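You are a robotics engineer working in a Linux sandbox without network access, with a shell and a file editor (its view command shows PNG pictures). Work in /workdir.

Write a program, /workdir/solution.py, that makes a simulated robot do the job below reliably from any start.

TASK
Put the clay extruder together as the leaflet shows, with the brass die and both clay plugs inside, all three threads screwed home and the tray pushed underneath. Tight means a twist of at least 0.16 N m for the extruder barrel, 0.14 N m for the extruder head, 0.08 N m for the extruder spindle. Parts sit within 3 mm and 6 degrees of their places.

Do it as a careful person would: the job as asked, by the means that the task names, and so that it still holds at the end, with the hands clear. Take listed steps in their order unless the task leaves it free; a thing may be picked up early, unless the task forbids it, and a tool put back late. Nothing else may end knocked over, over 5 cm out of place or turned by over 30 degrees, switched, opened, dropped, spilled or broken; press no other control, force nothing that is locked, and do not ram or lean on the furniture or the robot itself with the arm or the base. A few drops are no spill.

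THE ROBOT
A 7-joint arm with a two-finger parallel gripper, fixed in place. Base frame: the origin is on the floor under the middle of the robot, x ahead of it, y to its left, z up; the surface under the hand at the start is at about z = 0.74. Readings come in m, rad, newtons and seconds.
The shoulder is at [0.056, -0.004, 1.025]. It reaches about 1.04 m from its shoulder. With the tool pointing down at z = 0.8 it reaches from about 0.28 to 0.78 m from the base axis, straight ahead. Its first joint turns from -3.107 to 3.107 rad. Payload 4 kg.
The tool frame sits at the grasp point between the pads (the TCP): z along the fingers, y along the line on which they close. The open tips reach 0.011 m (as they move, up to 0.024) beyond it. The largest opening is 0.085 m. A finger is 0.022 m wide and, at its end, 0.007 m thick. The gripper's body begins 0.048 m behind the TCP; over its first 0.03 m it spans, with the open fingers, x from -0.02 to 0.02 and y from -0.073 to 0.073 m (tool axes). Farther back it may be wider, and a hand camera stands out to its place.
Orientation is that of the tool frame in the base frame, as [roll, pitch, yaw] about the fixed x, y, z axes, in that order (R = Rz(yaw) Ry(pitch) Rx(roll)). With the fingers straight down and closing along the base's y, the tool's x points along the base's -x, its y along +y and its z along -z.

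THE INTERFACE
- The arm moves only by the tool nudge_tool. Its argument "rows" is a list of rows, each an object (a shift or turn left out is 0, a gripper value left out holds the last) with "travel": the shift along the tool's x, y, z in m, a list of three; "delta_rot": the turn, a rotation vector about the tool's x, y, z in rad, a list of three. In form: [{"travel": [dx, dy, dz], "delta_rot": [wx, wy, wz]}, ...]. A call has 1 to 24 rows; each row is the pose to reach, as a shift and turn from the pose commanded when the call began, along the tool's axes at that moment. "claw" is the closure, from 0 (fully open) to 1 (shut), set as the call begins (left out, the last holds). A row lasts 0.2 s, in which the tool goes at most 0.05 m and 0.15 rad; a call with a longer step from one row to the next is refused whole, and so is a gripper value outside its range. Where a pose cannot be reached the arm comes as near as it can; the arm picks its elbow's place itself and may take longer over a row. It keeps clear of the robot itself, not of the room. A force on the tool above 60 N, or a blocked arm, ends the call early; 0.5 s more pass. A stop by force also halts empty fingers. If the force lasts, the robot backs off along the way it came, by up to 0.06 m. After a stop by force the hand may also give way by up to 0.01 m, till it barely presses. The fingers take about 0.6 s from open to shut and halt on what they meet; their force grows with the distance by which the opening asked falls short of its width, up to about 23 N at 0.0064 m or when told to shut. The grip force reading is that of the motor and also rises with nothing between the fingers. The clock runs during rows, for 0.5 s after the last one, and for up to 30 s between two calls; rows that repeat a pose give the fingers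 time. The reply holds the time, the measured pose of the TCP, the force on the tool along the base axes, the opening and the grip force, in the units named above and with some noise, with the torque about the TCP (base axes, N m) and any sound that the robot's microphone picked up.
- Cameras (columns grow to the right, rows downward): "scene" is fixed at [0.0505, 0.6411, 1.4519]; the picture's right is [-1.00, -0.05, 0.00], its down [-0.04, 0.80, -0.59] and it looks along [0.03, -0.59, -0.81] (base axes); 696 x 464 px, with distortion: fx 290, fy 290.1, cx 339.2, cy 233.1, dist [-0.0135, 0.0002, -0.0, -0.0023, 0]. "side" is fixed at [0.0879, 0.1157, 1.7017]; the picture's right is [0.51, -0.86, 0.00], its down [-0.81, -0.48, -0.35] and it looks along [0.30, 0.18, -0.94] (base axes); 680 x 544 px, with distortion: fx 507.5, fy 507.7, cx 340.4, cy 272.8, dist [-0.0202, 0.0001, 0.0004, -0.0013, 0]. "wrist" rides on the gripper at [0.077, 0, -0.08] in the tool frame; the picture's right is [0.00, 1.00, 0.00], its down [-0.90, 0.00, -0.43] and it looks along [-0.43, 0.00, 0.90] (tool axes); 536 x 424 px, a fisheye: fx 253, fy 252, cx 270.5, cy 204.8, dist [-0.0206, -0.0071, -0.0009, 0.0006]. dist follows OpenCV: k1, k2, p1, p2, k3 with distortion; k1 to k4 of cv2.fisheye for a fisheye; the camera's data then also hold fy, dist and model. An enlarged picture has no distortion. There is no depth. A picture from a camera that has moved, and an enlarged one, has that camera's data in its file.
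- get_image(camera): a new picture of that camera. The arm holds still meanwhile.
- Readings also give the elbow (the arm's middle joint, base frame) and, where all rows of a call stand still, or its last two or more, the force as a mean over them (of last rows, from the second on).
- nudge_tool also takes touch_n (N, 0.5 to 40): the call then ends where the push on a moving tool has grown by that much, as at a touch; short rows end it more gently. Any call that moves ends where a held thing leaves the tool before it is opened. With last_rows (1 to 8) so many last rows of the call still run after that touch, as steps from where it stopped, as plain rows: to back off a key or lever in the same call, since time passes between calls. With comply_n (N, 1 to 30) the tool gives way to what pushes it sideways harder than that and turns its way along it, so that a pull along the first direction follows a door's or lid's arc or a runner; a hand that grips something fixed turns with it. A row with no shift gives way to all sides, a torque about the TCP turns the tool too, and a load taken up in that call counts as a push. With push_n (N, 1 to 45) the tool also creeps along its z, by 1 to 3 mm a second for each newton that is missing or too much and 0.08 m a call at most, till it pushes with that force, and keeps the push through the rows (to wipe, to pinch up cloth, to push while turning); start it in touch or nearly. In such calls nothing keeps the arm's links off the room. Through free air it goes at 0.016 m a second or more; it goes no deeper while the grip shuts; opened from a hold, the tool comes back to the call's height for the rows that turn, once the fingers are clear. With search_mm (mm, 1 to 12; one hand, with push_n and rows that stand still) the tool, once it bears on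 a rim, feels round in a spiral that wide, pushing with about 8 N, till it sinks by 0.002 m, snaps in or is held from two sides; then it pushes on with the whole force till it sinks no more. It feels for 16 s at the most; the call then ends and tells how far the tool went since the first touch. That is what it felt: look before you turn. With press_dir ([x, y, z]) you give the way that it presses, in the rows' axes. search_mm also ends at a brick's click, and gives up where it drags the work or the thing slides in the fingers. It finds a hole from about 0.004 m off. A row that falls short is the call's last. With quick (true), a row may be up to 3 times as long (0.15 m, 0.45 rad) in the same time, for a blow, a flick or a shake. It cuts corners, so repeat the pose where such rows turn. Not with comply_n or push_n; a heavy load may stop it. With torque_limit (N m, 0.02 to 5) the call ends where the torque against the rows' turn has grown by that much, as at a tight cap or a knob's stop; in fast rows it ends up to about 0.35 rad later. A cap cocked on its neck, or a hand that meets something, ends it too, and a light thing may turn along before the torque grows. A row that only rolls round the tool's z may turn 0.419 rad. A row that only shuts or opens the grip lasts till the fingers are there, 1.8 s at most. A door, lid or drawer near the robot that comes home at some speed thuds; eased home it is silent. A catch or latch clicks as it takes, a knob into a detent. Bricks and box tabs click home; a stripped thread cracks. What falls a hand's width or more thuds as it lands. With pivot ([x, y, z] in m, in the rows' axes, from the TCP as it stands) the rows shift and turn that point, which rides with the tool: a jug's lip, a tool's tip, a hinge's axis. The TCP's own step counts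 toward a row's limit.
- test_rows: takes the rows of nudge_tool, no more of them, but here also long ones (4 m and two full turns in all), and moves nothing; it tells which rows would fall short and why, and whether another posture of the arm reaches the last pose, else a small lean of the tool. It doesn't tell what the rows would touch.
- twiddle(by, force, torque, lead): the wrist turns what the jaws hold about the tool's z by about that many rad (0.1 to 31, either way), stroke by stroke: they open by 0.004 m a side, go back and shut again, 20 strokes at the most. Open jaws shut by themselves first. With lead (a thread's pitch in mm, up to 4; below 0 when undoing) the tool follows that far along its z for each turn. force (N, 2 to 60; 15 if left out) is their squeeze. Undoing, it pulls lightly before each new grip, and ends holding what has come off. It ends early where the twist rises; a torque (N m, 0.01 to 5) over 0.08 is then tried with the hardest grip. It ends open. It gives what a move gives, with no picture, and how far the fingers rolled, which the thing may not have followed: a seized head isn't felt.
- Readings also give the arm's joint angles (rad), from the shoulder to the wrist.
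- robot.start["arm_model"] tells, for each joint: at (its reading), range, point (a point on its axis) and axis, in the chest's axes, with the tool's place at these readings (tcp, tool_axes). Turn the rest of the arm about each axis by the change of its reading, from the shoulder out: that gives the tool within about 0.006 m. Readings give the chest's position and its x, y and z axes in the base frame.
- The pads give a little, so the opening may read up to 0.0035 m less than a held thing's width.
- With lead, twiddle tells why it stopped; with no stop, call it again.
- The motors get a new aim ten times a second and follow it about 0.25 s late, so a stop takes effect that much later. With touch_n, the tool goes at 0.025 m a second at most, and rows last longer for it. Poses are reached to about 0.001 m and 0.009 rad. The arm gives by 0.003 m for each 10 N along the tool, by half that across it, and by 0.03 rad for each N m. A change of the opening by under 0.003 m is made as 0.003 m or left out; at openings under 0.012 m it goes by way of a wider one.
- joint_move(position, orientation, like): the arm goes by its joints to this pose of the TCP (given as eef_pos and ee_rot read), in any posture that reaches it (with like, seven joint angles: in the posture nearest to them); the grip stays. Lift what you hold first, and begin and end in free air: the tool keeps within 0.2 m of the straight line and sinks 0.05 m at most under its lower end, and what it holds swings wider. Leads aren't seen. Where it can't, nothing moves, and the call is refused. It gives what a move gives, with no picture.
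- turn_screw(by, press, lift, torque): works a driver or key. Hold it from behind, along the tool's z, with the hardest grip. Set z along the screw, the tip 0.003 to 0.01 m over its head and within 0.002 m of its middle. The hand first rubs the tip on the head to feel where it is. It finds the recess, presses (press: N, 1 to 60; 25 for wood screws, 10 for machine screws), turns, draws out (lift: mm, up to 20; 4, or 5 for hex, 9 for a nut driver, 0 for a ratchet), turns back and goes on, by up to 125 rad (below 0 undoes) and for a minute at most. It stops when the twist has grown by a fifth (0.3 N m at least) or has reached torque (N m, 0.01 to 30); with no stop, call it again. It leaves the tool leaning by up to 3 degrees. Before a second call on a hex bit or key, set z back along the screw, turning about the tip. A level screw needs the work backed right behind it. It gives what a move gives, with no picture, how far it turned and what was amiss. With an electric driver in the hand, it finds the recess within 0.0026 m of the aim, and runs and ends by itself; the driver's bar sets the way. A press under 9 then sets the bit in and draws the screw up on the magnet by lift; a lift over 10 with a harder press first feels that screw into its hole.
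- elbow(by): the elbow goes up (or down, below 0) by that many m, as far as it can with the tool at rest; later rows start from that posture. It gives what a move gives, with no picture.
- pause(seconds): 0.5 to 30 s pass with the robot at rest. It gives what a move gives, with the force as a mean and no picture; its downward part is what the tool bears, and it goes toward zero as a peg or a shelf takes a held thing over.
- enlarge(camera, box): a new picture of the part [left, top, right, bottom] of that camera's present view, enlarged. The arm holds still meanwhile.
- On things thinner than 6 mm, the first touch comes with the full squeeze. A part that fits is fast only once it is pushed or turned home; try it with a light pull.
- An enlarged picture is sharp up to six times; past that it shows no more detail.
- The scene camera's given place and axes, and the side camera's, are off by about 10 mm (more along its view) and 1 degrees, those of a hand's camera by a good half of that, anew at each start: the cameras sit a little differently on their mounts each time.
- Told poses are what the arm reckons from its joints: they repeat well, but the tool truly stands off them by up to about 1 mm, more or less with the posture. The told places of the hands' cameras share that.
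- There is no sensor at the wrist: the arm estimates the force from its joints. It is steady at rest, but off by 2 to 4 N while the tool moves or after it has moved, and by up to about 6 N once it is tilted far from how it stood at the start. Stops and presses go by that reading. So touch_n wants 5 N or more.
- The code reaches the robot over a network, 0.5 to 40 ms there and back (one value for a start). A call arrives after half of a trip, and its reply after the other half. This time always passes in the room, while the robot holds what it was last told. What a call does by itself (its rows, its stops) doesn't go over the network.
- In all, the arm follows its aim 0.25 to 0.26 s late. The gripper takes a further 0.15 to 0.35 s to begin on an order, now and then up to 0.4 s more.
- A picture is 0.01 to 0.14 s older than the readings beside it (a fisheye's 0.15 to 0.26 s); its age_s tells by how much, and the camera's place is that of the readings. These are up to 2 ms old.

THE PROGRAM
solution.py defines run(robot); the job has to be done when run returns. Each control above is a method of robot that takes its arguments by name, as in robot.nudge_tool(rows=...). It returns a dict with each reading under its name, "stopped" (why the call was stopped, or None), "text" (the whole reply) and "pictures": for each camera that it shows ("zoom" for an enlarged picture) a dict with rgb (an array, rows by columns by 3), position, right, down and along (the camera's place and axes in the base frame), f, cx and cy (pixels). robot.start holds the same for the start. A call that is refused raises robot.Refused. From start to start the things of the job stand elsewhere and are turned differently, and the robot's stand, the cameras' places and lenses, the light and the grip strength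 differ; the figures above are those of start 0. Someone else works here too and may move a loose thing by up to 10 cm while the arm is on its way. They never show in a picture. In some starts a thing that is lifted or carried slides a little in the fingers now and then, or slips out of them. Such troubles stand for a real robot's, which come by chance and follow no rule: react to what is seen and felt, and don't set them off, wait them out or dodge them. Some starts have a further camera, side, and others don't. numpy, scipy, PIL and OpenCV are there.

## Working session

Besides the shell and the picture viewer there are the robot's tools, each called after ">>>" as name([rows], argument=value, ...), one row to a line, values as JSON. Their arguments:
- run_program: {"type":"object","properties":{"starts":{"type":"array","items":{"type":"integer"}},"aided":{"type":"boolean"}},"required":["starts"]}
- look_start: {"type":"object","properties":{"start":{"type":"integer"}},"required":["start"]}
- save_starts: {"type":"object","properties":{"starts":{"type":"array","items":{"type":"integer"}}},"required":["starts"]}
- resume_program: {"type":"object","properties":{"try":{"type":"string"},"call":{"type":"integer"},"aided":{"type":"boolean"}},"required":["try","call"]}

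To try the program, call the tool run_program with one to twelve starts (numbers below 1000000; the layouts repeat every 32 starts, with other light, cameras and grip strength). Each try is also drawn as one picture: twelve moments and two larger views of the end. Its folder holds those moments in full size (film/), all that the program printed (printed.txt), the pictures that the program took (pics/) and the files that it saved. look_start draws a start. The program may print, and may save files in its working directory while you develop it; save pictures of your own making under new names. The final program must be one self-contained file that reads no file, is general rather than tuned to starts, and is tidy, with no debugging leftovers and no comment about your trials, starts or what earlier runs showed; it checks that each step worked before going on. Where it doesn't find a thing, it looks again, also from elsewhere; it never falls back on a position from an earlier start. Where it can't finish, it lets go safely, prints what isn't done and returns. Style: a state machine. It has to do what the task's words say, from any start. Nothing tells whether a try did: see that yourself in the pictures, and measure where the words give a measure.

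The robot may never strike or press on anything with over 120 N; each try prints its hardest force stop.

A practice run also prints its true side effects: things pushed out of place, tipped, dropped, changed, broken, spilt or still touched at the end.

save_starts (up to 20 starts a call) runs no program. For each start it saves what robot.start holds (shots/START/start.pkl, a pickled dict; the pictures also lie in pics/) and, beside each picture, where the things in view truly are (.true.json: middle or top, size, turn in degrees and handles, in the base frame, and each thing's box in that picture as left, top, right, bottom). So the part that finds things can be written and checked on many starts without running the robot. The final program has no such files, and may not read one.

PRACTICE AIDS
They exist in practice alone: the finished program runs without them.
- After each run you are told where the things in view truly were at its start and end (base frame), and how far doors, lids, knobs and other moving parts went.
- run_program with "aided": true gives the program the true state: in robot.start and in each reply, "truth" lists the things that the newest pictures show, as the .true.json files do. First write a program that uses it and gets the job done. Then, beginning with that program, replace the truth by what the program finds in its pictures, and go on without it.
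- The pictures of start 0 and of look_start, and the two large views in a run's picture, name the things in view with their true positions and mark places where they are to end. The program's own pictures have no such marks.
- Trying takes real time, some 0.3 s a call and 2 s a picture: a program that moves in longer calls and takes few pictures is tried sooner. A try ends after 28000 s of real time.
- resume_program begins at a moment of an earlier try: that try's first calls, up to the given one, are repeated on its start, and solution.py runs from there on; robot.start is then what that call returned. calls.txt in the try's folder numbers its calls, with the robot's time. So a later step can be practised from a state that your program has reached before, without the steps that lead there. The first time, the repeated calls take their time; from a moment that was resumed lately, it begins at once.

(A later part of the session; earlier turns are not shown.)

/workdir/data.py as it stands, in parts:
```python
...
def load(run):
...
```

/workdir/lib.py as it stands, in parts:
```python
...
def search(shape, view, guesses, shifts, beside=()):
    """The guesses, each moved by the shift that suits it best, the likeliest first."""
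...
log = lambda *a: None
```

```bash
cd /workdir; grep -A75 "== FETCH spindle" runs/023_start360/log.txt | cut -c1-250 | head -80
```

```text
== FETCH spindle
CKPT FETCH_spindle 224
#225 500.2/863 nudge 2 {'claw': 0.332} [411.5 478.2 971.8] F [1.2, 0.6, 1.2] M [0.08, 0.13, -0.25] w56.8 g0 q [ 0.9   0.74 -0.08  1.    0.05  1.4  -0.03] mean force: [1.22, 0.6, 1.21]
#226 502.3/865 nudge 8  [466.5 226.6 896.4] F [0.5, -1.4, 0.5] M [0.38, 0.32, -0.2] w56.8 g0 q [ 0.47  0.53 -0.05  1.66  0.03  0.96  0.25] 
#227 pic 57 FETCH spindle {'camera': 'wrist', 'box': [205, 124, 337, 257]}
take spindle lean 0 0.54 [0.221  0.6911 0.1562] tilt 0.7 1.2
#228 503.3/867 nudge 2  [467.5 227.8 865.9] F [0.3, 0.6, 2.5] M [-0.01, 0.2, -0.16] w56.8 g0 q [ 0.48  0.58 -0.05  1.68  0.04  0.9   0.24] 
#229 505.6/869 nudge 9 {'touch_n': 7.0} [467.1 227.2 826.2] F [0.6, 0.1, 1.1] M [0.13, 0.18, -0.07] w56.8 g0 q [ 0.48  0.65 -0.05  1.72  0.04  0.79  0.24] 
#230 507.4/871 nudge 2 {'claw': 1.0} [467.  227.2 826.3] F [0.4, 0.3, 1.2] M [0.13, 0.17, -0.06] w42.9 g33 q [ 0.48  0.65 -0.05  1.72  0.04  0.79  0.24] mean force: [0.46, 0.25, 1.24]
#231 508.9/874 nudge 5  [466.9 227.6 866.4] F [0.2, 0.9, -1.0] M [0.01, 0.27, -0.24] w42.9 g33 q [ 0.47  0.58 -0.06  1.68  0.04  0.9   0.24] 
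#232 pic 58 FETCH spindle {'camera': 'wrist', 'box': [186, 149, 355, 318]}
hold spindle 0.49 6 0.49 6 [ 0.4  0.3 -1.2  0.1  1.  -0. ] [ 0.1  0.3 -0.6  0.1  1.1 -0. ]
== INSERT spindle
CKPT INSERT_spindle 232
share 0.9451219512195121
#233 514.5/882 nudge 23  [ 371.   426.9 1000.4] F [0.2, 0.4, -0.7] M [0.1, 0.24, -0.18] w42.9 g34 q [ 0.69  0.61 -0.47  1.22  0.28  1.38  1.13] 
#234 515.6/884 elbow 0 {'by': 0.3} [ 371.1  426.6 1000.8] F [-0.4, 1.4, 0.0] M [-0.04, 0.01, -0.28] w42.9 g34 q [ 0.8   0.58 -0.26  1.23  0.16  1.36  1.21] out of reach, approached as far as the arm can: row 1
#235 pic 59 INSERT spindle {'camera': 'wrist', 'box': [218, 137, 323, 243]}
sight head 0.53 37 [ 0.6  0.1 -1.5]
#236 pic 60 INSERT spindle {'camera': 'wrist', 'box': [185, 149, 356, 319]}
hold spindle 0.56 18 0.55 16 [ 0.5 -0.  -0.3  0.  -0.2 -0. ] [ 0.4 -0.   0.   0.  -0.1 -0. ]
#237 517.1/888 nudge 3  [371.8 426.5 973.8] F [-0.4, 0.0, 0.0] M [0.04, 0.07, 0.02] w42.9 g34 q [ 0.79  0.6  -0.26  1.28  0.16  1.29  1.21] 
#238 519.0/891 nudge 7 {'touch_n': 7.0} [371.6 426.8 969.1] F [-0.6, 0.3, 0.8] M [0.06, 0.1, 0.0] w42.9 g34 q [ 0.79  0.6  -0.26  1.3   0.16  1.27  1.21] stopped in row 7: the force on the tool changed by as much as was asked; the commanded pose now 
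first stop 157.81773294094725
#239 520.4/894 nudge 5 {'touch_n': 7.0} [371.6 426.8 969.1] F [-0.8, 0.2, 1.1] M [0.08, 0.05, 0.01] w42.9 g34 q [ 0.79  0.6  -0.26  1.3   0.16  1.27  1.21] stopped in row 5: the force on the tool changed by as much as was asked; the commanded pose no
insert spindle foot 157.81773294094725 lowest 151.5
#240 537.5/933 nudge 3 {'push_n': 8, 'search_mm': 4, 'press_dir': [0.009999833334166664, 0.005592344806654516, 0.9999343623522758]} [371.2 426.7 969. ] F [3.6, -0.1, 7.0] M [0.03, 0.27, -0.13] w42.9 g34 q [ 0.79  0.6  -0.28  1.3   0.17  1.27  1.19] m
searched foot 157.71772716741629 None
#241 539.0/936 nudge 5  [368.3 426.1 994. ] F [-0.4, -1.0, -0.9] M [0.27, 0.2, -0.23] w42.9 g34 q [ 0.79  0.58 -0.28  1.25  0.17  1.34  1.19] 
SETBACK the spindle did not go in
== RECOVER spindle
CKPT RECOVER_spindle 241
#242 541.0/938 pause 0 {'seconds': 1.5} [368.3 426.1 993.9] F [-0.4, -0.9, -0.8] M [0.26, 0.19, -0.24] w42.9 g34 q [ 0.79  0.58 -0.28  1.25  0.17  1.34  1.19] mean force: [-0.4, -0.98, -0.85]
#243 544.0/942 nudge 12  [ 388.1  447.2 1083.7] F [0.7, -0.3, 0.6] M [0.1, 0.28, -0.2] w42.9 g34 q [0.94 0.61 0.   0.88 0.   1.65 0.  ] 
#244 pic 61 RECOVER spindle {'camera': 'wrist', 'box': [205, 94, 335, 224]}
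refind stand 0.64 113 [ 0.5454 -0.1288 -0.615 ]
== INSERT spindle
CKPT INSERT_spindle 244
share 0.9451219512195121
#245 547.2/948 nudge 12  [ 371.5  426.1 1000.7] F [0.2, -0.4, -0.5] M [0.09, 0.08, -0.12] w42.9 g34 q [ 0.8   0.58 -0.27  1.23  0.17  1.36  1.21] 
#246 pic 62 INSERT spindle {'camera': 'wrist', 'box': [218, 137, 324, 243]}
sight head 0.56 48 [-0.1 -0.1 -1. ]
#247 pic 63 INSERT spindle {'camera': 'wrist', 'box': [185, 148, 356, 319]}
hold spindle 0.55 16 0.55 15 [-0.3  0.4 -0.6 -0.4 -0.3  0. ] [-0.5  0.4 -0.4 -0.4 -0.3  0. ]
#248 548.6/952 nudge 3  [371.6 425.9 973.3] F [0.3, 0.9, -0.3] M [-0.05, 0.19, -0.15] w42.9 g34 q [ 0.79  0.6  -0.27  1.28  0.17  1.3   1.21] 
#249 550.5/955 nudge 7 {'touch_n': 7.0} [371.7 426.9 969.1] F [0.6, 1.0, 1.0] M [-0.14, 0.24, -0.12] w42.9 g34 q [ 0.79  0.61 -0.27  1.29  0.17  1.28  1.2 ] stopped in row 7: the force on the tool changed by as much as was asked; the commanded pose n
first stop 157.867235025003
#250 551.9/958 nudge 5 {'touch_n': 7.0} [371.7 426.9 969.1] F [0.9, 1.4, 1.2] M [-0.18, 0.28, -0.15] w42.9 g34 q [ 0.79  0.61 -0.27  1.29  0.17  1.28  1.2 ] stopped in row 5: the force on the tool changed by as much as was asked; the commanded pose n
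insert spindle foot 157.867235025003 lowest 151.5
#251 569.0/996 nudge 3 {'push_n': 8, 'search_mm': 4, 'press_dir': [0.010999778168008754, 0.010591814663577486, 0.9998834023736902]} [370.  426.2 969.4] F [10.7, 1.0, 6.6] M [0.12, -0.12, -0.19] w42.4 g33 q [ 0.79  0.6  -0.28  1.3   0.18  1.27  1.16] 
searched foot 158.17302062126183 None
#252 570.6/1000 nudge 5  [362.2 426.8 994.9] F [-0.1, -0.7, -1.4] M [0.26, 0.19, -0.18] w42.9 g34 q [ 0.79  0.58 -0.29  1.25  0.16  1.35  1.17] 
SETBACK the spindle did not go in
== RECOVER spindle
CKPT RECOVER_spindle 252
#253 572.6/1002 pause 0 {'seconds': 1.5} [362.2 426.7 994.2] F [-0.1, -0.7, -1.4] M [0.26, 0.2, -0.17] w42.9 g34 q [ 0.79  0.58 -0.29  1.25  0.16  1.35  1.17] mean force: [-0.07, -0.67, -1.42]
#254 575.6/1006 nudge 12  [ 388.3  446.2 1083.9] F [0.6, -0.2, -0.2] M [0.12, 0.24, -0.18] w42.9 g33 q [ 0.93  0.61 -0.01  0.89  0.    1.64  0.01] 
#255 pic 64 RECOVER spindle {'camera': 'wrist', 'box': [205, 94, 335, 224]}
refind stand 0.21 -65 [-4.998  -6.3353  0.1521]
#256 577.0/1009 nudge 4  [ 360.7  409.4 1112.1] F [0.8, -0.2, -1.1] M [0.14, 0.17, -0.09] w42.9 g34 q [ 0.92  0.31 -0.03  1.3   0.01  1.32  0.  ] 
#257 pic 65 RECOVER spindle {'camera': 'wrist'}
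teal []
#258 581.1/1016 nudge 14  [ 542.4  163.1 1112.2] F [-1.1, 1.5, 0.3] M [-0.26, -0.04, -0.1] w42.4 g34 q [ 0.49  0.31  0.25  1.3  -0.1   1.33  0.08] 
#259 pic 66 RECOVER spindle {'camera': 'wrist'}
teal [(1659, array([0.3769, 0.4103, 0.752 ]))]
#260 pic 67 RECOVER spindle {'camera': 'wrist', 'box': [74, 157, 196, 279]}
rough 0.34 -38 [0.3693 0.418  0.7468]
#261 586.9/1027 nudge 15  [ 382.1  440.  1083.7] F [1.0, 0.4, -0.3] M [0.08, 0.11, -0.27] w42.4 g33 q [ 0.94  0.58  0.01  0.94 -0.01  1.62  0.02] 
#262 pic 68 RECOVER spindle {'camera': 'wrist', 'box': [179, 68, 360, 249]}
refind stand 0.64 113 [-4.018  -0.4992 -0.7787]
#263 588.4/1030 nudge 2  [ 378.2  438.9 1083.5] F [0.1, 0.2, 0.0] M [0.19, 0.01, -0.24] w42.4 g34 q [ 0.95  0.57  0.01  0.96 -0.01  1.61  0.01] 
#264 pic 69 RECOVER spindle {'camera': 'wrist', 'box': [204, 93, 335, 223]}
refind stand 0.65 113 [ 0.5345 -0.1978 -0.5249]
== INSERT spindle
CKPT INSERT_spindle 264
share 0.9390243902439024
```

```bash
cd /workdir; grep -A100 "== FETCH spindle" runs/023_start360/log.txt | cut -c1-330 | sed -n '67,85p'; grep -h "search_mm" runs/023_start360/log.txt | sed 's/.*mean force//' | cut -c1-400; echo; for f in runs/02[023]_start*/log.txt; do echo -n "${f:5:12} "; grep -E "insert spindle|searched|first stop" $f | awk '{printf "%s %.1f; ", $1, ($1=="insert"?$4:$3)}'; echo; done
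```

```text
rough 0.34 -38 [0.3693 0.418  0.7468]
#261 586.9/1027 nudge 15  [ 382.1  440.  1083.7] F [1.0, 0.4, -0.3] M [0.08, 0.11, -0.27] w42.4 g33 q [ 0.94  0.58  0.01  0.94 -0.01  1.62  0.02] 
#262 pic 68 RECOVER spindle {'camera': 'wrist', 'box': [179, 68, 360, 249]}
refind stand 0.64 113 [-4.018  -0.4992 -0.7787]
#263 588.4/1030 nudge 2  [ 378.2  438.9 1083.5] F [0.1, 0.2, 0.0] M [0.19, 0.01, -0.24] w42.4 g34 q [ 0.95  0.57  0.01  0.96 -0.01  1.61  0.01] 
#264 pic 69 RECOVER spindle {'camera': 'wrist', 'box': [204, 93, 335, 223]}
refind stand 0.65 113 [ 0.5345 -0.1978 -0.5249]
== INSERT spindle
CKPT INSERT_spindle 264
share 0.9390243902439024
#265 591.3/1035 nudge 11  [ 363.2  418.8 1000.4] F [-0.5, -0.2, 0.1] M [0.12, 0.07, -0.18] w42.4 g34 q [ 0.81  0.55 -0.24  1.28  0.13  1.34  1.11] 
#266 pic 70 INSERT spindle {'camera': 'wrist', 'box': [219, 138, 324, 243]}
sight head 0.53 39 [-0.  -0.6 -1.3]
#267 pic 71 INSERT spindle {'camera': 'wrist', 'box': [186, 149, 357, 320]}
hold spindle 0.37 -7 0.55 19 [ 0.8 -0.5  0.2  0.9 -2.4  0. ] [-2.  -0.7  6.1  0.5 -2.3  0. ]
#268 592.8/1039 nudge 3  [363.  418.7 978.8] F [0.1, 0.1, 0.1] M [0.06, 0.1, -0.28] w42.4 g34 q [ 0.77  0.55 -0.26  1.35  0.11  1.24  1.14] 
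#269 594.8/1042 nudge 7 {'touch_n': 7.0} [362.9 419.6 974.1] F [0.7, 0.6, -0.1] M [0.0, 0.25, -0.26] w42.4 g34 q [ 0.77  0.56 -0.26  1.35  0.11  1.23  1.13] stopped in row 7: the force on the tool changed by as much as was asked; the commanded pose now lies on the row's line, as far along as the tool got
first stop 157.0730984440286
#270 596.1/1045 nudge 4 {'touch_n': 7.0} [362.8 419.6 974.1] F [1.0, 0.5, -0.1] M [0.03, 0.26, -0.25] w42.4 g34 q [ 0.77  0.56 -0.26  1.35  0.11  1.23  1.13] stopped in row 4: the force on the tool changed by as much as was asked; the commanded pose now lies on the row's line, as far along as the tool got
: [0.55, 0.37, 7.54] | the tool went since the first touch: [-0.0004, -0.0002, 0.0]
: [0.73, 0.18, 7.42] | the tool went since the first touch: [-0.0016, -0.0004, 0.0003]

020_start304 first 62.1; insert 154.9; 
020_start311 first 61.9; insert 155.2; 
020_start312 first 157.7; insert 157.7; searched 157.6; 
020_start313 first 157.4; insert 157.4; 
020_start314 insert 154.7; 
020_start315 insert 155.6; 
020_start316 insert 156.1; 
020_start317 insert 154.0; 
020_start318 insert 156.1; 
020_start319 searched 60.3; insert 155.5; 
020_start320 insert 155.5; 
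020_start321 insert 154.6; 
022_start322 insert 155.7; 
022_start323 first 156.4; insert 156.4; 
022_start325 first 156.4; insert 156.4; 
022_start326 insert 155.4; 
022_start327 insert 154.9; 
022_start328 insert 155.7; 
023_start341 
023_start353 insert 155.7; 
023_start354 insert 156.3; 
023_start355 insert 154.2; 
023_start356 insert 155.2; 
023_start357 insert 154.2; 
023_start358 first 73.6; searched 58.9; insert 155.3; 
023_start359 insert 155.6; 
023_start360 first 157.8; insert 157.8; searched 157.7; first 157.9; insert 157.9; searched 158.2; first 157.1; insert 157.1; 
023_start361 insert 154.8; 
023_start362 insert 154.8; 
023_start363 first 156.7; insert 156.7; 
```

```bash
cd /workdir; grep -E "^#" runs/023_start341/log.txt | grep -v " pic " | awk '{print}' | sed -E 's/ F \[.*g[0-9]+ q/ q/' | cut -c1-170 | awk 'NR>=38 && NR<=80'
```

```text
#57 72.1/172 elbow 0 {'by': 0.3} [537.4 142.7 941.3] q [ 2.95 -0.34  2.6   1.98  0.41  0.45 -0.33] out of reach, approached as far as the arm can: row 1
#59 77.4/191 nudge 11  [542.4 327.7 953.6] q [ 3.06 -1.03  1.64  1.43  1.17  1.42 -0.75] out of reach, approached as far as the arm can: row 6 (row 6: joint 1 at its end 
#60 78.2/193 elbow 0 {'by': 0.3} [542.6 327.6 954. ] q [ 3.06 -1.03  1.64  1.43  1.17  1.42 -0.75] out of reach, approached as far as the arm can: row 1
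#62 81.9/204 nudge 3  [549.9 256.5 937.7] q [ 2.78 -0.96  1.61  1.83  1.37  1.13 -1.03] 
#63 84.3/206 elbow 0 {'by': 0.3} [549.9 256.4 937.9] q [ 3.04 -0.52  2.38  1.82  0.7   0.58 -0.56] out of reach, approached as far as the arm can: row 1
#65 88.7/219 nudge 11  [450.2 383.  937.5] q [ 3.07 -0.94  1.63  1.84  1.35  1.12 -1.04] out of reach, approached as far as the arm can: row 5 (row 5: joint 1 at its end 
#66 89.5/220 elbow 0 {'by': 0.3} [450.3 382.6 937.4] q [ 3.06 -0.93  1.64  1.84  1.34  1.11 -1.03] out of reach, approached as far as the arm can: row 1
#68 92.8/228 nudge 2 {'claw': 0.0} [450.3 382.6 937.4] q [ 3.06 -0.93  1.64  1.84  1.34  1.11 -1.03] mean force: [0.06, -1.55, 2.04]
#69 93.6/228 nudge 5  [450.3 382.7 937.4] q [ 3.06 -0.93  1.64  1.84  1.34  1.11 -1.03] out of reach, approached as far as the arm can: row 1 (row 1: joint 1 at its end (
#70 94.4/229 elbow 0 {'by': 0.3} [450.3 382.7 937.4] q [ 3.06 -0.93  1.64  1.84  1.34  1.11 -1.03] out of reach, approached as far as the arm can: row 1
#72 96.8/233 nudge 9  [ 536.   190.2 1116. ] q [ 2.74 -0.76  1.49  1.3   0.91  1.65 -0.63] 
#73 99.4/236 elbow 0 {'by': 0.3} [ 536.   190.2 1116.3] q [ 3.01 -0.37  2.44  1.28  0.26  1.36 -0.15] out of reach, approached as far as the arm can: row 1
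#75 102.0/241 nudge 8  [ 451.8  330.6 1117.4] q [ 3.06 -0.69  1.59  1.29  0.83  1.59 -0.58] out of reach, approached as far as the arm can: row 5 (row 5: joint 1 at its e
#76 102.9/242 elbow 0 {'by': 0.3} [ 451.8  330.6 1117.7] q [ 3.06 -0.66  1.63  1.29  0.79  1.57 -0.56] out of reach, approached as far as the arm can: row 1
#78 104.0/245 nudge 6  [ 454.  333. 1118.] q [ 3.06 -0.67  1.63  1.29  0.79  1.56 -0.56] out of reach, approached as far as the arm can: row 1 (row 1: joint 1 at its end 
#79 104.8/246 elbow 0 {'by': 0.3} [ 453.9  333.  1118. ] q [ 3.06 -0.67  1.63  1.29  0.79  1.56 -0.56] out of reach, approached as far as the arm can: row 1
#81 106.0/249 nudge 10  [ 452.9  334.4 1117.9] q [ 3.06 -0.65  1.66  1.3   0.77  1.54 -0.55] out of reach, approached as far as the arm can: row 1 (row 1: joint 1 at its 
#82 106.8/249 elbow 0 {'by': 0.3} [ 452.9  334.4 1117.9] q [ 3.06 -0.65  1.66  1.3   0.77  1.54 -0.55] out of reach, approached as far as the arm can: row 1
#84 108.3/253 nudge 14  [ 453.2  335.8 1119. ] q [ 3.07 -0.65  1.66  1.28  0.78  1.55 -0.55] out of reach, approached as far as the arm can: row 1 (row 1: joint 1 at its 
#85 109.2/254 elbow 0 {'by': 0.3} [ 453.3  335.9 1118.9] q [ 3.07 -0.65  1.66  1.29  0.78  1.55 -0.55] out of reach, approached as far as the arm can: row 1
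#87 110.2/257 nudge 8  [ 454.6  335.5 1117.9] q [ 3.06 -0.65  1.65  1.3   0.78  1.53 -0.54] out of reach, approached as far as the arm can: row 1 (row 1: joint 1 at its e
#88 111.0/258 elbow 0 {'by': 0.3} [ 454.6  335.5 1117.9] q [ 3.06 -0.65  1.65  1.3   0.78  1.54 -0.54] out of reach, approached as far as the arm can: row 1
#90 113.0/263 nudge 11  [ 455.6  336.1 1118. ] q [ 3.06 -0.65  1.66  1.29  0.78  1.54 -0.54] out of reach, approached as far as the arm can: row 1 (row 1: joint 1 at its 
#91 113.8/264 elbow 0 {'by': 0.3} [ 455.5  336.1 1118. ] q [ 3.06 -0.65  1.66  1.29  0.78  1.54 -0.54] out of reach, approached as far as the arm can: row 1
#93 117.7/270 nudge 11  [690.  148.7 928.7] q [ 2.68 -1.03  1.78  1.49  1.28  1.09  0.08] 
#94 120.0/273 elbow 0 {'by': 0.3} [690.4 149.2 929.5] q [ 2.96 -0.69  2.54  1.48  0.53  0.68  0.53] out of reach, approached as far as the arm can: row 1
#96 123.3/278 nudge 16  [579.7 341.2 928. ] q [ 3.06 -1.16  1.58  1.4   1.33  1.4   0.06] out of reach, approached as far as the arm can: row 6 (row 6: joint 1 at its end
#97 124.3/279 elbow 0 {'by': 0.3} [579.5 340.9 928.3] q [ 3.06 -1.1   1.66  1.4   1.26  1.34  0.08] out of reach, approached as far as the arm can: row 1
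#99 125.4/282 nudge 11  [579.5 341.1 928. ] q [ 3.06 -1.1   1.66  1.4   1.26  1.34  0.08] out of reach, approached as far as the arm can: row 1 (row 1: joint 1 at its end
#100 126.2/282 elbow 0 {'by': 0.3} [579.5 341.1 928.1] q [ 3.06 -1.1   1.66  1.4   1.26  1.34  0.08] out of reach, approached as far as the arm can: row 1
#102 127.5/285 nudge 5  [578.9 342.  927.9] q [ 3.06 -1.12  1.63  1.4   1.28  1.36  0.07] out of reach, approached as far as the arm can: row 1 (row 1: joint 1 at its end
#103 128.3/286 elbow 0 {'by': 0.3} [578.1 342.  928.4] q [ 3.06 -1.1   1.65  1.41  1.26  1.34  0.08] out of reach, approached as far as the arm can: row 1
#105 131.2/291 nudge 8  [575.1  94.9 949.9] q [ 2.39 -0.98  1.51  1.89  1.33  1.16 -0.15] 
#106 134.9/295 elbow 0 {'by': 0.3} [575.3  95.  949.5] q [ 3.02 -0.36  2.88  1.88  0.03  0.5   0.93] out of reach, approached as far as the arm can: row 1
#108 140.0/303 nudge 13  [541.7 333.  955.4] q [ 3.06 -1.04  1.64  1.4   1.13  1.42  0.11] out of reach, approached as far as the arm can: row 7 (row 7: joint 1 at its en
#109 140.8/304 elbow 0 {'by': 0.3} [541.9 333.  955.8] q [ 3.06 -1.04  1.64  1.4   1.13  1.42  0.11] out of reach, approached as far as the arm can: row 1
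#111 145.0/314 nudge 5  [595.7 212.  949.7] q [ 2.68 -0.99  1.61  1.73  1.32  1.14 -0.05] 
#112 147.8/316 elbow 0 {'by': 0.3} [596.  212.5 950. ] q [ 3.05 -0.5   2.58  1.72  0.39  0.58  0.61] out of reach, approached as far as the arm can: row 1
#114 152.6/325 nudge 11  [470.2 395.4 947.6] q [ 3.06 -1.02  1.56  1.76  1.36  1.18 -0.09] out of reach, approached as far as the arm can: row 6 (row 6: joint 1 at its en
#115 153.6/326 elbow 0 {'by': 0.3} [470.  395.1 947.6] q [ 3.06 -0.94  1.66  1.76  1.28  1.08 -0.06] out of reach, approached as far as the arm can: row 1
#117 157.9/334 nudge 2 {'claw': 0.297} [470.  395.2 947.5] q [ 3.06 -0.94  1.66  1.76  1.29  1.08 -0.06] mean force: [-0.23, -1.48, 0.6]
#118 158.7/335 nudge 9  [471.9 395.7 947.6] q [ 3.06 -0.95  1.64  1.76  1.3   1.09 -0.07] out of reach, approached as far as the arm can: row 1 (row 1: joint 1 at its end
#119 159.5/336 elbow 0 {'by': 0.3} [471.8 395.2 947.4] q [ 3.06 -0.95  1.64  1.76  1.3   1.09 -0.07] out of reach, approached as far as the arm can: row 1
```

```bash
cd /workdir; grep -E "^#|^identify" runs/023_start341/log.txt | grep -v " pic " | sed -E 's/ F \[.*g[0-9]+ q/ q/' | cut -c1-150 | awk 'NR>=24 && NR<=44'; echo; python3 - <<'E'
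import re,glob,numpy as np
# distribution of q3 after moves, min q2, elbow calls in all unaided/aided whole runs
rows=[]
for f in sorted(glob.glob('/workdir/runs/0[12][0-9]_start*/log.txt')):
    if int(f.split('/')[-2][:3])<18: continue
    Q=[];short=0;el=0;worse=0;prev=None
    for l in open(f):
        m=re.search(r' q \[([^\]]*)\]',l)
        if m and l[0]=='#':
            q=np.array(m.group(1).split(),float); Q.append(q)
            if ' elbow ' in l[:30]:
                el+=1; worse+= abs(q[2])>abs(prev[2])+0.05
            elif 'out of reach' in l: short+=1
            prev=q
    Q=np.array(Q)
    if len(Q)>100: print(f.split('/')[-2][:3]+f.split('/')[-2][-4:],'q2min %.2f q3 %.2f..%.2f'%(Q[:,1].min(),Q[:,2].min(),Q[:,2].max()),'el',el,'worse',worse,'short',short,end=' | ' if len(rows)%2==0 else '\n'); rows.append(0)
E
```

```text
#35 46.2/113 nudge 9  [ 451.3  341.  1113. ] q [ 3.06 -0.66  1.64  1.32  0.79  1.52 -0.56] out of reach, approached as far as the arm can: row 1 (row 
#36 47.0/113 elbow 0 {'by': 0.3} [ 451.2  341.  1113.2] q [ 3.06 -0.66  1.64  1.32  0.79  1.52 -0.56] out of reach, approached as far as the arm can: 
identify red [0.6224 0.2845] [('head', np.float64(0.61), 72), ('other die', np.float64(0.27), -17)] T 1 [0.6254 0.2791 0.7638]
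#38 49.3/124 nudge 9  [ 451.2  341.  1113.1] q [ 3.06 -0.66  1.64  1.32  0.79  1.52 -0.56] out of reach, approached as far as the arm can: row 1 (row 
#39 50.1/125 elbow 0 {'by': 0.3} [ 451.2  341.  1113.1] q [ 3.06 -0.66  1.64  1.32  0.79  1.52 -0.56] out of reach, approached as far as the arm can: 
identify red [0.3386 0.5191] [('head', np.float64(0.18), -53), ('other die', np.float64(0.8), 67)] T 0 [0.3429 0.5143 0.76  ]
#41 54.2/134 nudge 10  [652.5 194.7 918.5] q [ 2.78 -0.9   1.94  1.61  1.21  0.93 -0.84] 
#42 56.1/136 elbow 0 {'by': 0.3} [652.9 195.1 919. ] q [ 3.02 -0.66  2.51  1.6   0.66  0.61 -0.48] out of reach, approached as far as the arm can: row
identify yellow [0.8079 0.248 ] [('tray', np.float64(0.48), 36), ('die', np.float64(0.13), -32)] T 0 [0.8027 0.2404 0.7623]
#44 59.5/147 nudge 14  [571.1 340.8 919.9] q [ 3.06 -1.14  1.6   1.47  1.35  1.38 -0.81] out of reach, approached as far as the arm can: row 5 (row 5:
#45 60.4/148 elbow 0 {'by': 0.3} [571.1 340.7 920.1] q [ 3.06 -1.12  1.63  1.47  1.33  1.35 -0.8 ] out of reach, approached as far as the arm can: row
identify yellow [0.2793 0.4835] [('tray', np.float64(0.2), -6), ('die', 0.0, -1000)] T 0 [0.2954 0.4751 0.762 ]
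#47 61.6/152 nudge 10  [571.2 340.3 920.8] q [ 3.06 -1.11  1.64  1.47  1.31  1.34 -0.8 ] out of reach, approached as far as the arm can: row 1 (row 1:
#48 62.4/153 elbow 0 {'by': 0.3} [571.1 340.5 920.4] q [ 3.06 -1.12  1.64  1.47  1.31  1.34 -0.8 ] out of reach, approached as far as the arm can: row
identify yellow [0.2799 0.4827] [('tray', np.float64(0.19), -18), ('die', 0.0, -1000)] T 1 [0.2673 0.4937 0.7619]
#50 63.5/157 nudge 10  [569.  342.  920.6] q [ 3.06 -1.11  1.64  1.47  1.31  1.34 -0.8 ] out of reach, approached as far as the arm can: row 1 (row 1:
#51 64.4/157 elbow 0 {'by': 0.3} [569.2 341.9 920.7] q [ 3.06 -1.1   1.65  1.47  1.3   1.33 -0.8 ] out of reach, approached as far as the arm can: row
identify yellow [0.2791 0.4837] [('tray', np.float64(0.31), -6), ('die', 0.0, -1000)] T 1 [0.268  0.4891 0.7624]
#53 65.6/162 nudge 4  [569.  342.  920.5] q [ 3.06 -1.1   1.65  1.47  1.3   1.33 -0.8 ] out of reach, approached as far as the arm can: row 1 (row 1: 
#54 66.4/162 elbow 0 {'by': 0.3} [569.1 341.9 920.6] q [ 3.06 -1.1   1.65  1.47  1.3   1.33 -0.8 ] out of reach, approached as far as the arm can: row
identify green [0.4335 0.3405] [('piston', np.float64(0.67), 48)] T 1 [0.4325 0.3371 0.7527]

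018t292 q2min 0.10 q3 -1.16..0.86 el 16 worse 0 short 0 | 018t300 q2min 0.08 q3 -0.99..0.70 el 16 worse 0 short 0
018t301 q2min 0.08 q3 -1.12..0.65 el 8 worse 0 short 0 | 018t302 q2min 0.17 q3 -1.13..0.60 el 13 worse 0 short 0
018t303 q2min 0.07 q3 -0.69..0.58 el 7 worse 0 short 0 | 018t305 q2min -0.03 q3 -1.05..0.69 el 21 worse 0 short 0
018t306 q2min -0.04 q3 -1.03..0.76 el 13 worse 0 short 0 | 018t307 q2min -0.00 q3 -1.03..0.77 el 9 worse 0 short 0
018t308 q2min 0.05 q3 -1.14..0.66 el 10 worse 0 short 0 | 018t309 q2min 0.17 q3 -1.12..0.63 el 13 worse 0 short 0
018t310 q2min 0.02 q3 -0.58..0.69 el 7 worse 0 short 0 | 020t304 q2min -0.02 q3 -1.04..0.77 el 14 worse 0 short 0
020t311 q2min 0.13 q3 -1.13..0.65 el 13 worse 0 short 0 | 020t312 q2min 0.11 q3 -0.99..0.70 el 11 worse 0 short 0
020t313 q2min 0.06 q3 -1.44..0.66 el 10 worse 0 short 0 | 020t314 q2min 0.13 q3 -1.17..0.70 el 18 worse 0 short 0
020t315 q2min -0.38 q3 -0.91..0.73 el 19 worse 0 short 0 | 020t316 q2min 0.10 q3 -0.96..0.64 el 13 worse 0 short 0
020t317 q2min -0.02 q3 -0.96..0.74 el 15 worse 0 short 0 | 020t318 q2min 0.12 q3 -0.85..0.60 el 9 worse 0 short 0
020t319 q2min 0.03 q3 -1.14..0.64 el 9 worse 0 short 0 | 020t320 q2min 0.01 q3 -1.06..0.70 el 14 worse 0 short 0
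020t321 q2min 0.01 q3 -0.95..1.02 el 31 worse 0 short 0 | 022t322 q2min 0.12 q3 -0.89..0.81 el 16 worse 0 short 0
022t323 q2min -0.00 q3 -1.12..0.90 el 24 worse 0 short 0 | 022t325 q2min 0.07 q3 -1.22..0.91 el 15 worse 0 short 0
022t326 q2min 0.02 q3 -0.92..0.74 el 15 worse 0 short 0 | 022t327 q2min -0.02 q3 -1.13..0.84 el 24 worse 0 short 0
022t328 q2min -0.30 q3 -1.00..0.81 el 26 worse 0 short 0 | 023t341 q2min -1.16 q3 0.88..2.88 el 51 worse 12 short 36
023t353 q2min 0.04 q3 -1.57..0.83 el 11 worse 0 short 0 | 023t354 q2min 0.02 q3 -1.13..0.67 el 8 worse 0 short 0
023t355 q2min 0.00 q3 -1.09..1.18 el 22 worse 0 short 0 | 023t356 q2min 0.13 q3 -1.23..0.84 el 15 worse 0 short 0
023t357 q2min 0.05 q3 -1.13..0.68 el 16 worse 0 short 0 | 023t358 q2min 0.04 q3 -0.56..0.85 el 10 worse 0 short 0
023t359 q2min -0.01 q3 -1.10..0.71 el 16 worse 0 short 0 | 023t360 q2min -0.00 q3 -0.97..1.54 el 17 worse 0 short 0
023t361 q2min 0.04 q3 -0.98..0.67 el 25 worse 0 short 0 | 023t362 q2min 0.05 q3 -0.93..0.91 el 16 worse 0 short 0
023t363 q2min 0.05 q3 -1.66..0.70 el 15 worse 0 short 0 | 
```

```bash
cd /workdir; grep -E "^#" runs/023_start341/log.txt | grep -v " pic " | sed -E 's/ F \[.*g[0-9]+ q/ q/' | cut -c1-130 | awk 'NR<=6'; python3 - <<'E'
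import pickle,numpy as np,re,glob
np.set_printoptions(precision=2,suppress=True)
d=pickle.load(open('/workdir/runs/023_start341/shots.pkl','rb'));print(d['start']['joint angles'],d['start']['eef_pos'],d['start']['elbow'])
S={}
for f in sorted(glob.glob('/workdir/shots/*/start.pkl')+glob.glob('/workdir/runs/*/shots.pkl')):
    try: d=pickle.load(open(f,'rb'))
    except Exception: continue
    d=d.get('start',d); n=int(re.findall(r'(\d+)/[a-z]+\.pkl',f)[0]); S[n]=d
for n,d in sorted(S.items()):
    q=np.array(d['joint angles'])
    if q[1]<0 or q[0]>1.2: print(n,n%32,q)
Q=np.array([d['joint angles'] for d in S.values()]);print(len(Q),Q.min(0),Q.max(0)); print(np.histogram(Q[:,2]))
E
```

```text
#2 1.0/2 nudge 2 {'claw': 0.0} [ 458.8  -34.1 1087.6] q [ 2.14 -0.75  1.38  1.51  0.74  1.74  2.47] mean force: [0.0, -0.01, -0.01
#3 6.3/7 nudge 24  [ 565.7  -41.7 1123.7] q [ 2.45 -0.41  2.24  1.27  0.37  1.42 -0.12] 
#4 7.2/8 nudge 2  [ 569.3  -43.3 1126. ] q [ 2.46 -0.4   2.26  1.26  0.36  1.41 -0.23] 
#5 8.4/10 elbow 0 {'by': 0.3} [ 569.4  -44.2 1125.9] q [ 2.57 -0.37  2.46  1.25  0.26  1.39 -0.15] out of reach, approached as far
#8 14.5/24 nudge 21  [639.6 270.9 990.1] q [ 3.06 -1.06  1.66  1.06  1.18  1.58  0.52] out of reach, approached as far as the arm 
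#9 15.3/25 elbow 0 {'by': 0.3} [639.5 270.9 990.3] q [ 3.06 -1.06  1.66  1.06  1.18  1.58  0.52] out of reach, approached as far a
[2.142, -0.747, 1.375, 1.513, 0.744, 1.745, 2.466] [0.4588, -0.0341, 1.0876] [0.2209, -0.2311, 1.338]Traceback (most recent call last):
  File "<stdin>", line 8, in <module>
AttributeError: 'list' object has no attribute 'get'
```

```bash
cd /workdir; python3 - <<'E'
import pickle,numpy as np,re,glob
np.set_printoptions(precision=2,suppress=True)
S={}
for f in sorted(glob.glob('/workdir/shots/*/start.pkl')+glob.glob('/workdir/runs/*/shots.pkl')):
    try: d=pickle.load(open(f,'rb')); d=d.get('start',d)
    except Exception: continue
    n=int(re.findall(r'(\d+)/[a-z]+\.pkl',f)[0]); S[n]=d
for n,d in sorted(S.items()):
    q=np.array(d['joint angles'])
    if q[1]<0.3 or q[0]>0.5 or abs(q[2])>1.7 or q[3]<0 or q[5]<0: print(n,n%32,q,d['eef_pos'],d['elbow'])
Q=np.array([d['joint angles'] for d in S.values()]);print(len(Q),Q.min(0),Q.max(0)); print(np.histogram(Q[:,2]))
print(np.array([d['eef_pos'] for d in S.values()]).min(0),np.array([d['eef_pos'] for d in S.values()]).max(0))
print(S[341]['arm_model']['range'])
E
```

```text
1 1 [ 0.95  0.28 -0.07  1.49  0.02  1.37  2.12] [0.2865, 0.3598, 1.057] [0.132, 0.093, 1.4291]
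2 2 [ 1.25  0.47 -0.01  1.4   0.    1.28  1.88] [0.2092, 0.4671, 0.9995] [0.1238, 0.1789, 1.4]
6 6 [ 0.65  0.45 -0.06  1.24  0.03  1.45  2.44] [0.4431, 0.3142, 1.0567] [0.21, 0.1072, 1.4027]
8 8 [ 0.92  0.44  0.    1.44 -0.    1.26  2.23] [0.3505, 0.3826, 1.0006] [0.1731, 0.1399, 1.4051]
9 9 [ 0.86  0.28 -0.04  1.55  0.01  1.31  2.24] [0.3235, 0.3272, 1.0407] [0.1389, 0.0839, 1.4289]
10 10 [ 0.98  0.25 -0.02  1.45  0.    1.44  2.13] [0.2816, 0.3494, 1.0835] [0.1212, 0.0819, 1.4329]
11 11 [ 1.1   0.22 -0.01  1.62  0.    1.3   2.04] [0.2372, 0.3532, 1.0408] [0.1069, 0.0799, 1.4351]
12 12 [ 1.02  0.32 -0.    1.61  0.    1.21  2.12] [0.2813, 0.3638, 1.0035] [0.134, 0.1091, 1.424]
14 14 [ 1.55  0.19 -0.29  1.53  0.05  1.43  1.3 ] [-0.0223, 0.3753, 1.0837] [0.0669, 0.078, 1.4381]
15 15 [ 0.82  0.27 -0.02  1.53  0.    1.35  2.31] [0.3396, 0.3095, 1.0525] [0.1392, 0.077, 1.431]
16 16 [ 1.08  0.34 -0.02  1.56  0.01  1.24  2.04] [0.26, 0.3892, 1.0082] [0.1319, 0.1219, 1.4212]
19 19 [ 0.48  0.26 -0.27  1.45  0.07  1.45  2.39] [0.3788, 0.2613, 1.0846] [0.155, 0.043, 1.4321]
20 20 [ 1.31  0.35 -0.08  1.53  0.03  1.25  1.75] [0.1491, 0.4351, 1.0136] [0.1031, 0.1381, 1.4197]
22 22 [ 0.38  0.19  0.75  1.64 -0.13  1.36 -2.75] [0.4271, -0.0855, 1.0626] [0.1401, 0.025, 1.4369]
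23 23 [ 0.85  0.27 -0.04  1.51  0.01  1.36  2.25] [0.3264, 0.3232, 1.0542] [0.139, 0.081, 1.4298]
24 24 [ 1.43  0.32 -0.01  1.52  0.    1.3   1.71] [0.1197, 0.4294, 1.0309] [0.0839, 0.1292, 1.425]
26 26 [ 0.78  0.26 -0.05  1.47  0.01  1.41  2.31] [0.3433, 0.3055, 1.0728] [0.1399, 0.071, 1.4318]
29 29 [ 1.07  0.3  -0.04  1.52  0.01  1.32  2.03] [0.255, 0.3828, 1.0377] [0.1249, 0.1068, 1.4259]
30 30 [ 1.14  0.28  0.06  1.4  -0.02  1.46  2.06] [0.2562, 0.3818, 1.0863] [0.114, 0.104, 1.4289]
31 31 [ 1.26  0.33 -0.01  1.49  0.    1.32  1.87] [0.1905, 0.419, 1.0374] [0.1059, 0.1259, 1.424]
108 12 [ 1.21  0.29 -0.02  1.63  0.01  1.22  1.92] [0.201, 0.3911, 1.0093] [0.108, 0.111, 1.428]
110 14 [ 0.85  0.25  0.05  1.4  -0.01  1.5   2.33] [0.3432, 0.305, 1.0987] [0.1321, 0.0741, 1.4331]
117 21 [ 0.62  0.37 -0.14  1.55  0.06  1.23  2.37] [0.3937, 0.293, 1.0019] [0.1861, 0.083, 1.4181]
132 4 [ 0.68  0.27 -0.13  1.63  0.04  1.25  2.33] [0.349, 0.287, 1.0218] [0.149, 0.0648, 1.4311]
134 6 [ 0.78  0.28 -0.05  1.59  0.01  1.27  2.31] [0.3432, 0.3062, 1.0265] [0.147, 0.0791, 1.4291]
135 7 [ 2.08 -0.83  1.35  1.61  0.81  1.7   2.46] [0.4559, -0.0609, 1.0497] [0.2179, -0.2617, 1.313]
136 8 [ 0.62  0.35 -0.15  1.5   0.05  1.3   2.37] [0.39, 0.2949, 1.0279] [0.179, 0.0779, 1.4211]
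137 9 [ 1.1   0.28  0.21  1.37 -0.06  1.49  2.25] [0.3093, 0.3524, 1.0945] [0.119, 0.104, 1.4281]
138 10 [ 1.5   0.28 -0.03  1.4   0.01  1.46  1.61] [0.0797, 0.4287, 1.0836] [0.073, 0.117, 1.429]
139 11 [ 1.15  0.32 -0.05  1.52  0.02  1.31  1.95] [0.2237, 0.4014, 1.0327] [0.1191, 0.1169, 1.425]
140 12 [ 1.2   0.45 -0.02  1.44  0.01  1.26  1.93] [0.2282, 0.4496, 0.9989] [0.1311, 0.1669, 1.4052]
141 13 [ 1.47  0.42 -0.02  1.4   0.01  1.32  1.65] [0.099, 0.4762, 1.0214] [0.082, 0.1718, 1.4079]
142 14 [ 1.26  0.27  0.05  1.37 -0.01  1.5   1.93] [0.2025, 0.4027, 1.0991] [0.0991, 0.1061, 1.4301]
143 15 [-0.07  0.2  -0.68  1.57  0.13  1.42  2.52] [0.3877, 0.1735, 1.0812] [0.1391, -0.0129, 1.4378]
145 17 [ 1.34  0.35 -0.07  1.51  0.03  1.28  1.74] [0.1422, 0.4376, 1.0209] [0.0978, 0.14, 1.4201]
147 19 [ 1.03  0.33  0.    1.36 -0.    1.45  2.12] [0.2903, 0.3831, 1.0774] [0.134, 0.1131, 1.4229]
149 21 [ 1.08  0.31 -0.    1.55  0.    1.28  2.06] [0.2597, 0.3794, 1.0264] [0.125, 0.1101, 1.426]
150 22 [ 0.53  0.42 -0.21  1.5   0.09  1.23  2.39] [0.4225, 0.2907, 0.9943] [0.2109, 0.083, 1.4092]
151 23 [ 0.29  0.27  0.69  1.64 -0.18  1.29 -2.71] [0.4502, -0.0936, 1.0332] [0.1731, 0.027, 1.429]
152 24 [ 1.44  0.25 -0.06  1.42  0.02  1.47  1.64] [0.0954, 0.4146, 1.0916] [0.0791, 0.1022, 1.4332]
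154 26 [ 1.34  0.31  0.02  1.38 -0.01  1.45  1.82] [0.1657, 0.4288, 1.0791] [0.094, 0.1252, 1.4249]
155 27 [1.42 0.12 0.   1.57 0.   1.45 1.73] [0.1145, 0.3586, 1.0938] [0.073, 0.0488, 1.442]
156 28 [ 0.99  0.23 -0.03  1.48  0.01  1.44  2.12] [0.2748, 0.347, 1.0815] [0.118, 0.078, 1.434]
157 29 [ 1.35  0.34  0.01  1.33 -0.    1.47  1.81] [0.1629, 0.443, 1.08] [0.097, 0.137, 1.4211]
158 30 [ 0.28  0.26 -0.45  1.41  0.11  1.5   2.42] [0.3941, 0.2366, 1.1002] [0.164, 0.023, 1.432]
159 31 [ 1.45  0.43 -0.03  1.43  0.01  1.28  1.66] [0.1061, 0.4742, 1.0083] [0.086, 0.173, 1.4069]
224 0 [ 1.34  0.31  0.01  1.38 -0.    1.45  1.81] [0.1621, 0.4288, 1.078] [0.0938, 0.1239, 1.425]
225 1 [ 0.27  0.26 -0.45  1.41  0.11  1.5   2.43] [0.3964, 0.2327, 1.1001] [0.164, 0.0221, 1.4319]
226 2 [1.29 0.32 0.   1.46 0.   1.36 1.85] [0.1822, 0.4221, 1.048] [0.102, 0.1261, 1.4241]
227 3 [ 1.35  0.33 -0.    1.43  0.    1.39  1.79] [0.1558, 0.4325, 1.0575] [0.0949, 0.1301, 1.4241]
300 12 [ 1.38  0.12 -0.    1.58  0.    1.44  1.75] [0.1242, 0.3548, 1.0924] [0.0739, 0.0468, 1.4431]
303 15 [ 0.65  0.38 -0.14  1.46  0.05  1.31  2.34] [0.3922, 0.3128, 1.0275] [0.1849, 0.0889, 1.416]
304 16 [ 1.64  0.39 -0.17  1.32  0.07  1.43  1.33] [-0.026, 0.4619, 1.06] [0.0539, 0.1611, 1.414]
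305 17 [ 0.61  0.25 -0.16  1.46  0.04  1.43  2.37] [0.3677, 0.2767, 1.0801] [0.148, 0.0549, 1.4332]
309 21 [ 1.18  0.47 -0.02  1.42  0.01  1.26  1.94] [0.2401, 0.4538, 0.9939] [0.1381, 0.173, 1.3999]
310 22 [ 1.02  0.32 -0.    1.36  0.    1.46  2.11] [0.2892, 0.3809, 1.0807] [0.1329, 0.1099, 1.424]
314 26 [ 0.85  0.31 -0.02  1.64  0.01  1.19  2.27] [0.3299, 0.3201, 0.9995] [0.1479, 0.0919, 1.4261]
315 27 [ 1.14  0.29  0.1   1.37 -0.03  1.48  2.1 ] [0.2681, 0.3828, 1.0883] [0.1159, 0.1089, 1.4271]
317 29 [ 1.5   0.35 -0.03  1.43  0.01  1.36  1.61] [0.0808, 0.453, 1.0444] [0.0751, 0.1449, 1.4201]
318 30 [ 0.79  0.31 -0.03  1.67  0.01  1.17  2.32] [0.3463, 0.3027, 0.9933] [0.1541, 0.086, 1.4261]
319 31 [-0.02  0.23 -0.66  1.54  0.14  1.42  2.5 ] [0.3963, 0.1836, 1.0811] [0.1511, -0.0089, 1.4348]
320 0 [ 0.59  0.29 -0.17  1.62  0.05  1.24  2.37] [0.3696, 0.2737, 1.0156] [0.162, 0.061, 1.4278]
321 1 [ 0.81  0.29  0.01  1.36 -0.    1.49  2.35] [0.3618, 0.3124, 1.0908] [0.1479, 0.084, 1.4281]
322 2 [ 1.19  0.28 -0.02  1.58  0.01  1.29  1.93] [0.2092, 0.3887, 1.0333] [0.1081, 0.1039, 1.4301]
323 3 [ 1.57  0.3  -0.01  1.45  0.    1.39  1.56] [0.0534, 0.433, 1.0603] [0.065, 0.1241, 1.4268]
325 5 [ 0.83  0.29 -0.04  1.59  0.01  1.26  2.27] [0.3318, 0.3186, 1.0237] [0.144, 0.0839, 1.4281]
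326 6 [ 1.46  0.39 -0.06  1.55  0.02  1.21  1.62] [0.0915, 0.4507, 0.9933] [0.084, 0.1569, 1.4152]
327 7 [ 1.16  0.09 -0.01  1.6   0.    1.45  1.97] [0.1951, 0.3216, 1.0978] [0.0789, 0.0309, 1.4441]
328 8 [ 1.5   0.37 -0.05  1.49  0.02  1.28  1.59] [0.0762, 0.453, 1.0164] [0.0774, 0.1531, 1.417]
329 9 [ 0.08  0.27 -0.55  1.45  0.14  1.47  2.51] [0.4185, 0.1902, 1.0896] [0.1691, 0.002, 1.431]
330 10 [ 1.13  0.08 -0.01  1.6   0.    1.46  2.01] [0.2051, 0.3154, 1.0986] [0.0801, 0.0288, 1.444]
331 11 [ 1.25  0.31 -0.02  1.45  0.01  1.37  1.88] [0.1934, 0.4177, 1.054] [0.1071, 0.1219, 1.4249]
332 12 [ 0.7   0.25 -0.08  1.43  0.02  1.47  2.36] [0.36, 0.2859, 1.0909] [0.142, 0.0621, 1.433]
341 21 [ 2.14 -0.75  1.38  1.51  0.74  1.75  2.47] [0.4588, -0.0341, 1.0876] [0.2209, -0.2311, 1.338]
355 3 [ 0.    0.29 -0.6   1.53  0.16  1.38  2.53] [0.4244, 0.1756, 1.0597] [0.1751, -0.006, 1.4292]
356 4 [ 1.01  0.29 -0.05  1.48  0.01  1.38  2.08] [0.2712, 0.3713, 1.0589] [0.1279, 0.0981, 1.4279]
358 6 [ 1.47  0.37 -0.06  1.49  0.02  1.28  1.61] [0.0858, 0.4518, 1.0173] [0.08, 0.1513, 1.4169]
360 8 [ 1.66  0.16 -0.01  1.55  0.    1.44  1.47] [0.0217, 0.3755, 1.0878] [0.059, 0.0661, 1.4398]
361 9 [ 0.83  0.26  0.    1.49 -0.    1.4   2.31] [0.3399, 0.31, 1.0678] [0.1361, 0.076, 1.4321]
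362 10 [ 0.63  0.28 -0.14  1.59  0.04  1.27  2.37] [0.3665, 0.2792, 1.0279] [0.157, 0.0642, 1.4291]
115 [-0.84 -0.83 -1.66  1.16 -0.33  1.17 -2.75] [2.14 0.75 1.38 1.73 0.81 1.75 2.69]
(array([ 5, 12,  8, 12, 12, 60,  1,  3,  0,  2]), array([-1.66, -1.36, -1.06, -0.75, -0.45, -0.14,  0.16,  0.46,  0.77,
        1.07,  1.38]))
[-0.03 -0.09  0.99] [0.54 0.48 1.1 ]
[[-3.05433, 3.05433], [-2.19911, 2.19911], [-3.05433, 3.05433], [0.03491, 2.53073], [-3.05433, 3.05433], [-2.04204, 2.04204], [-3.05433, 3.05433]]
```

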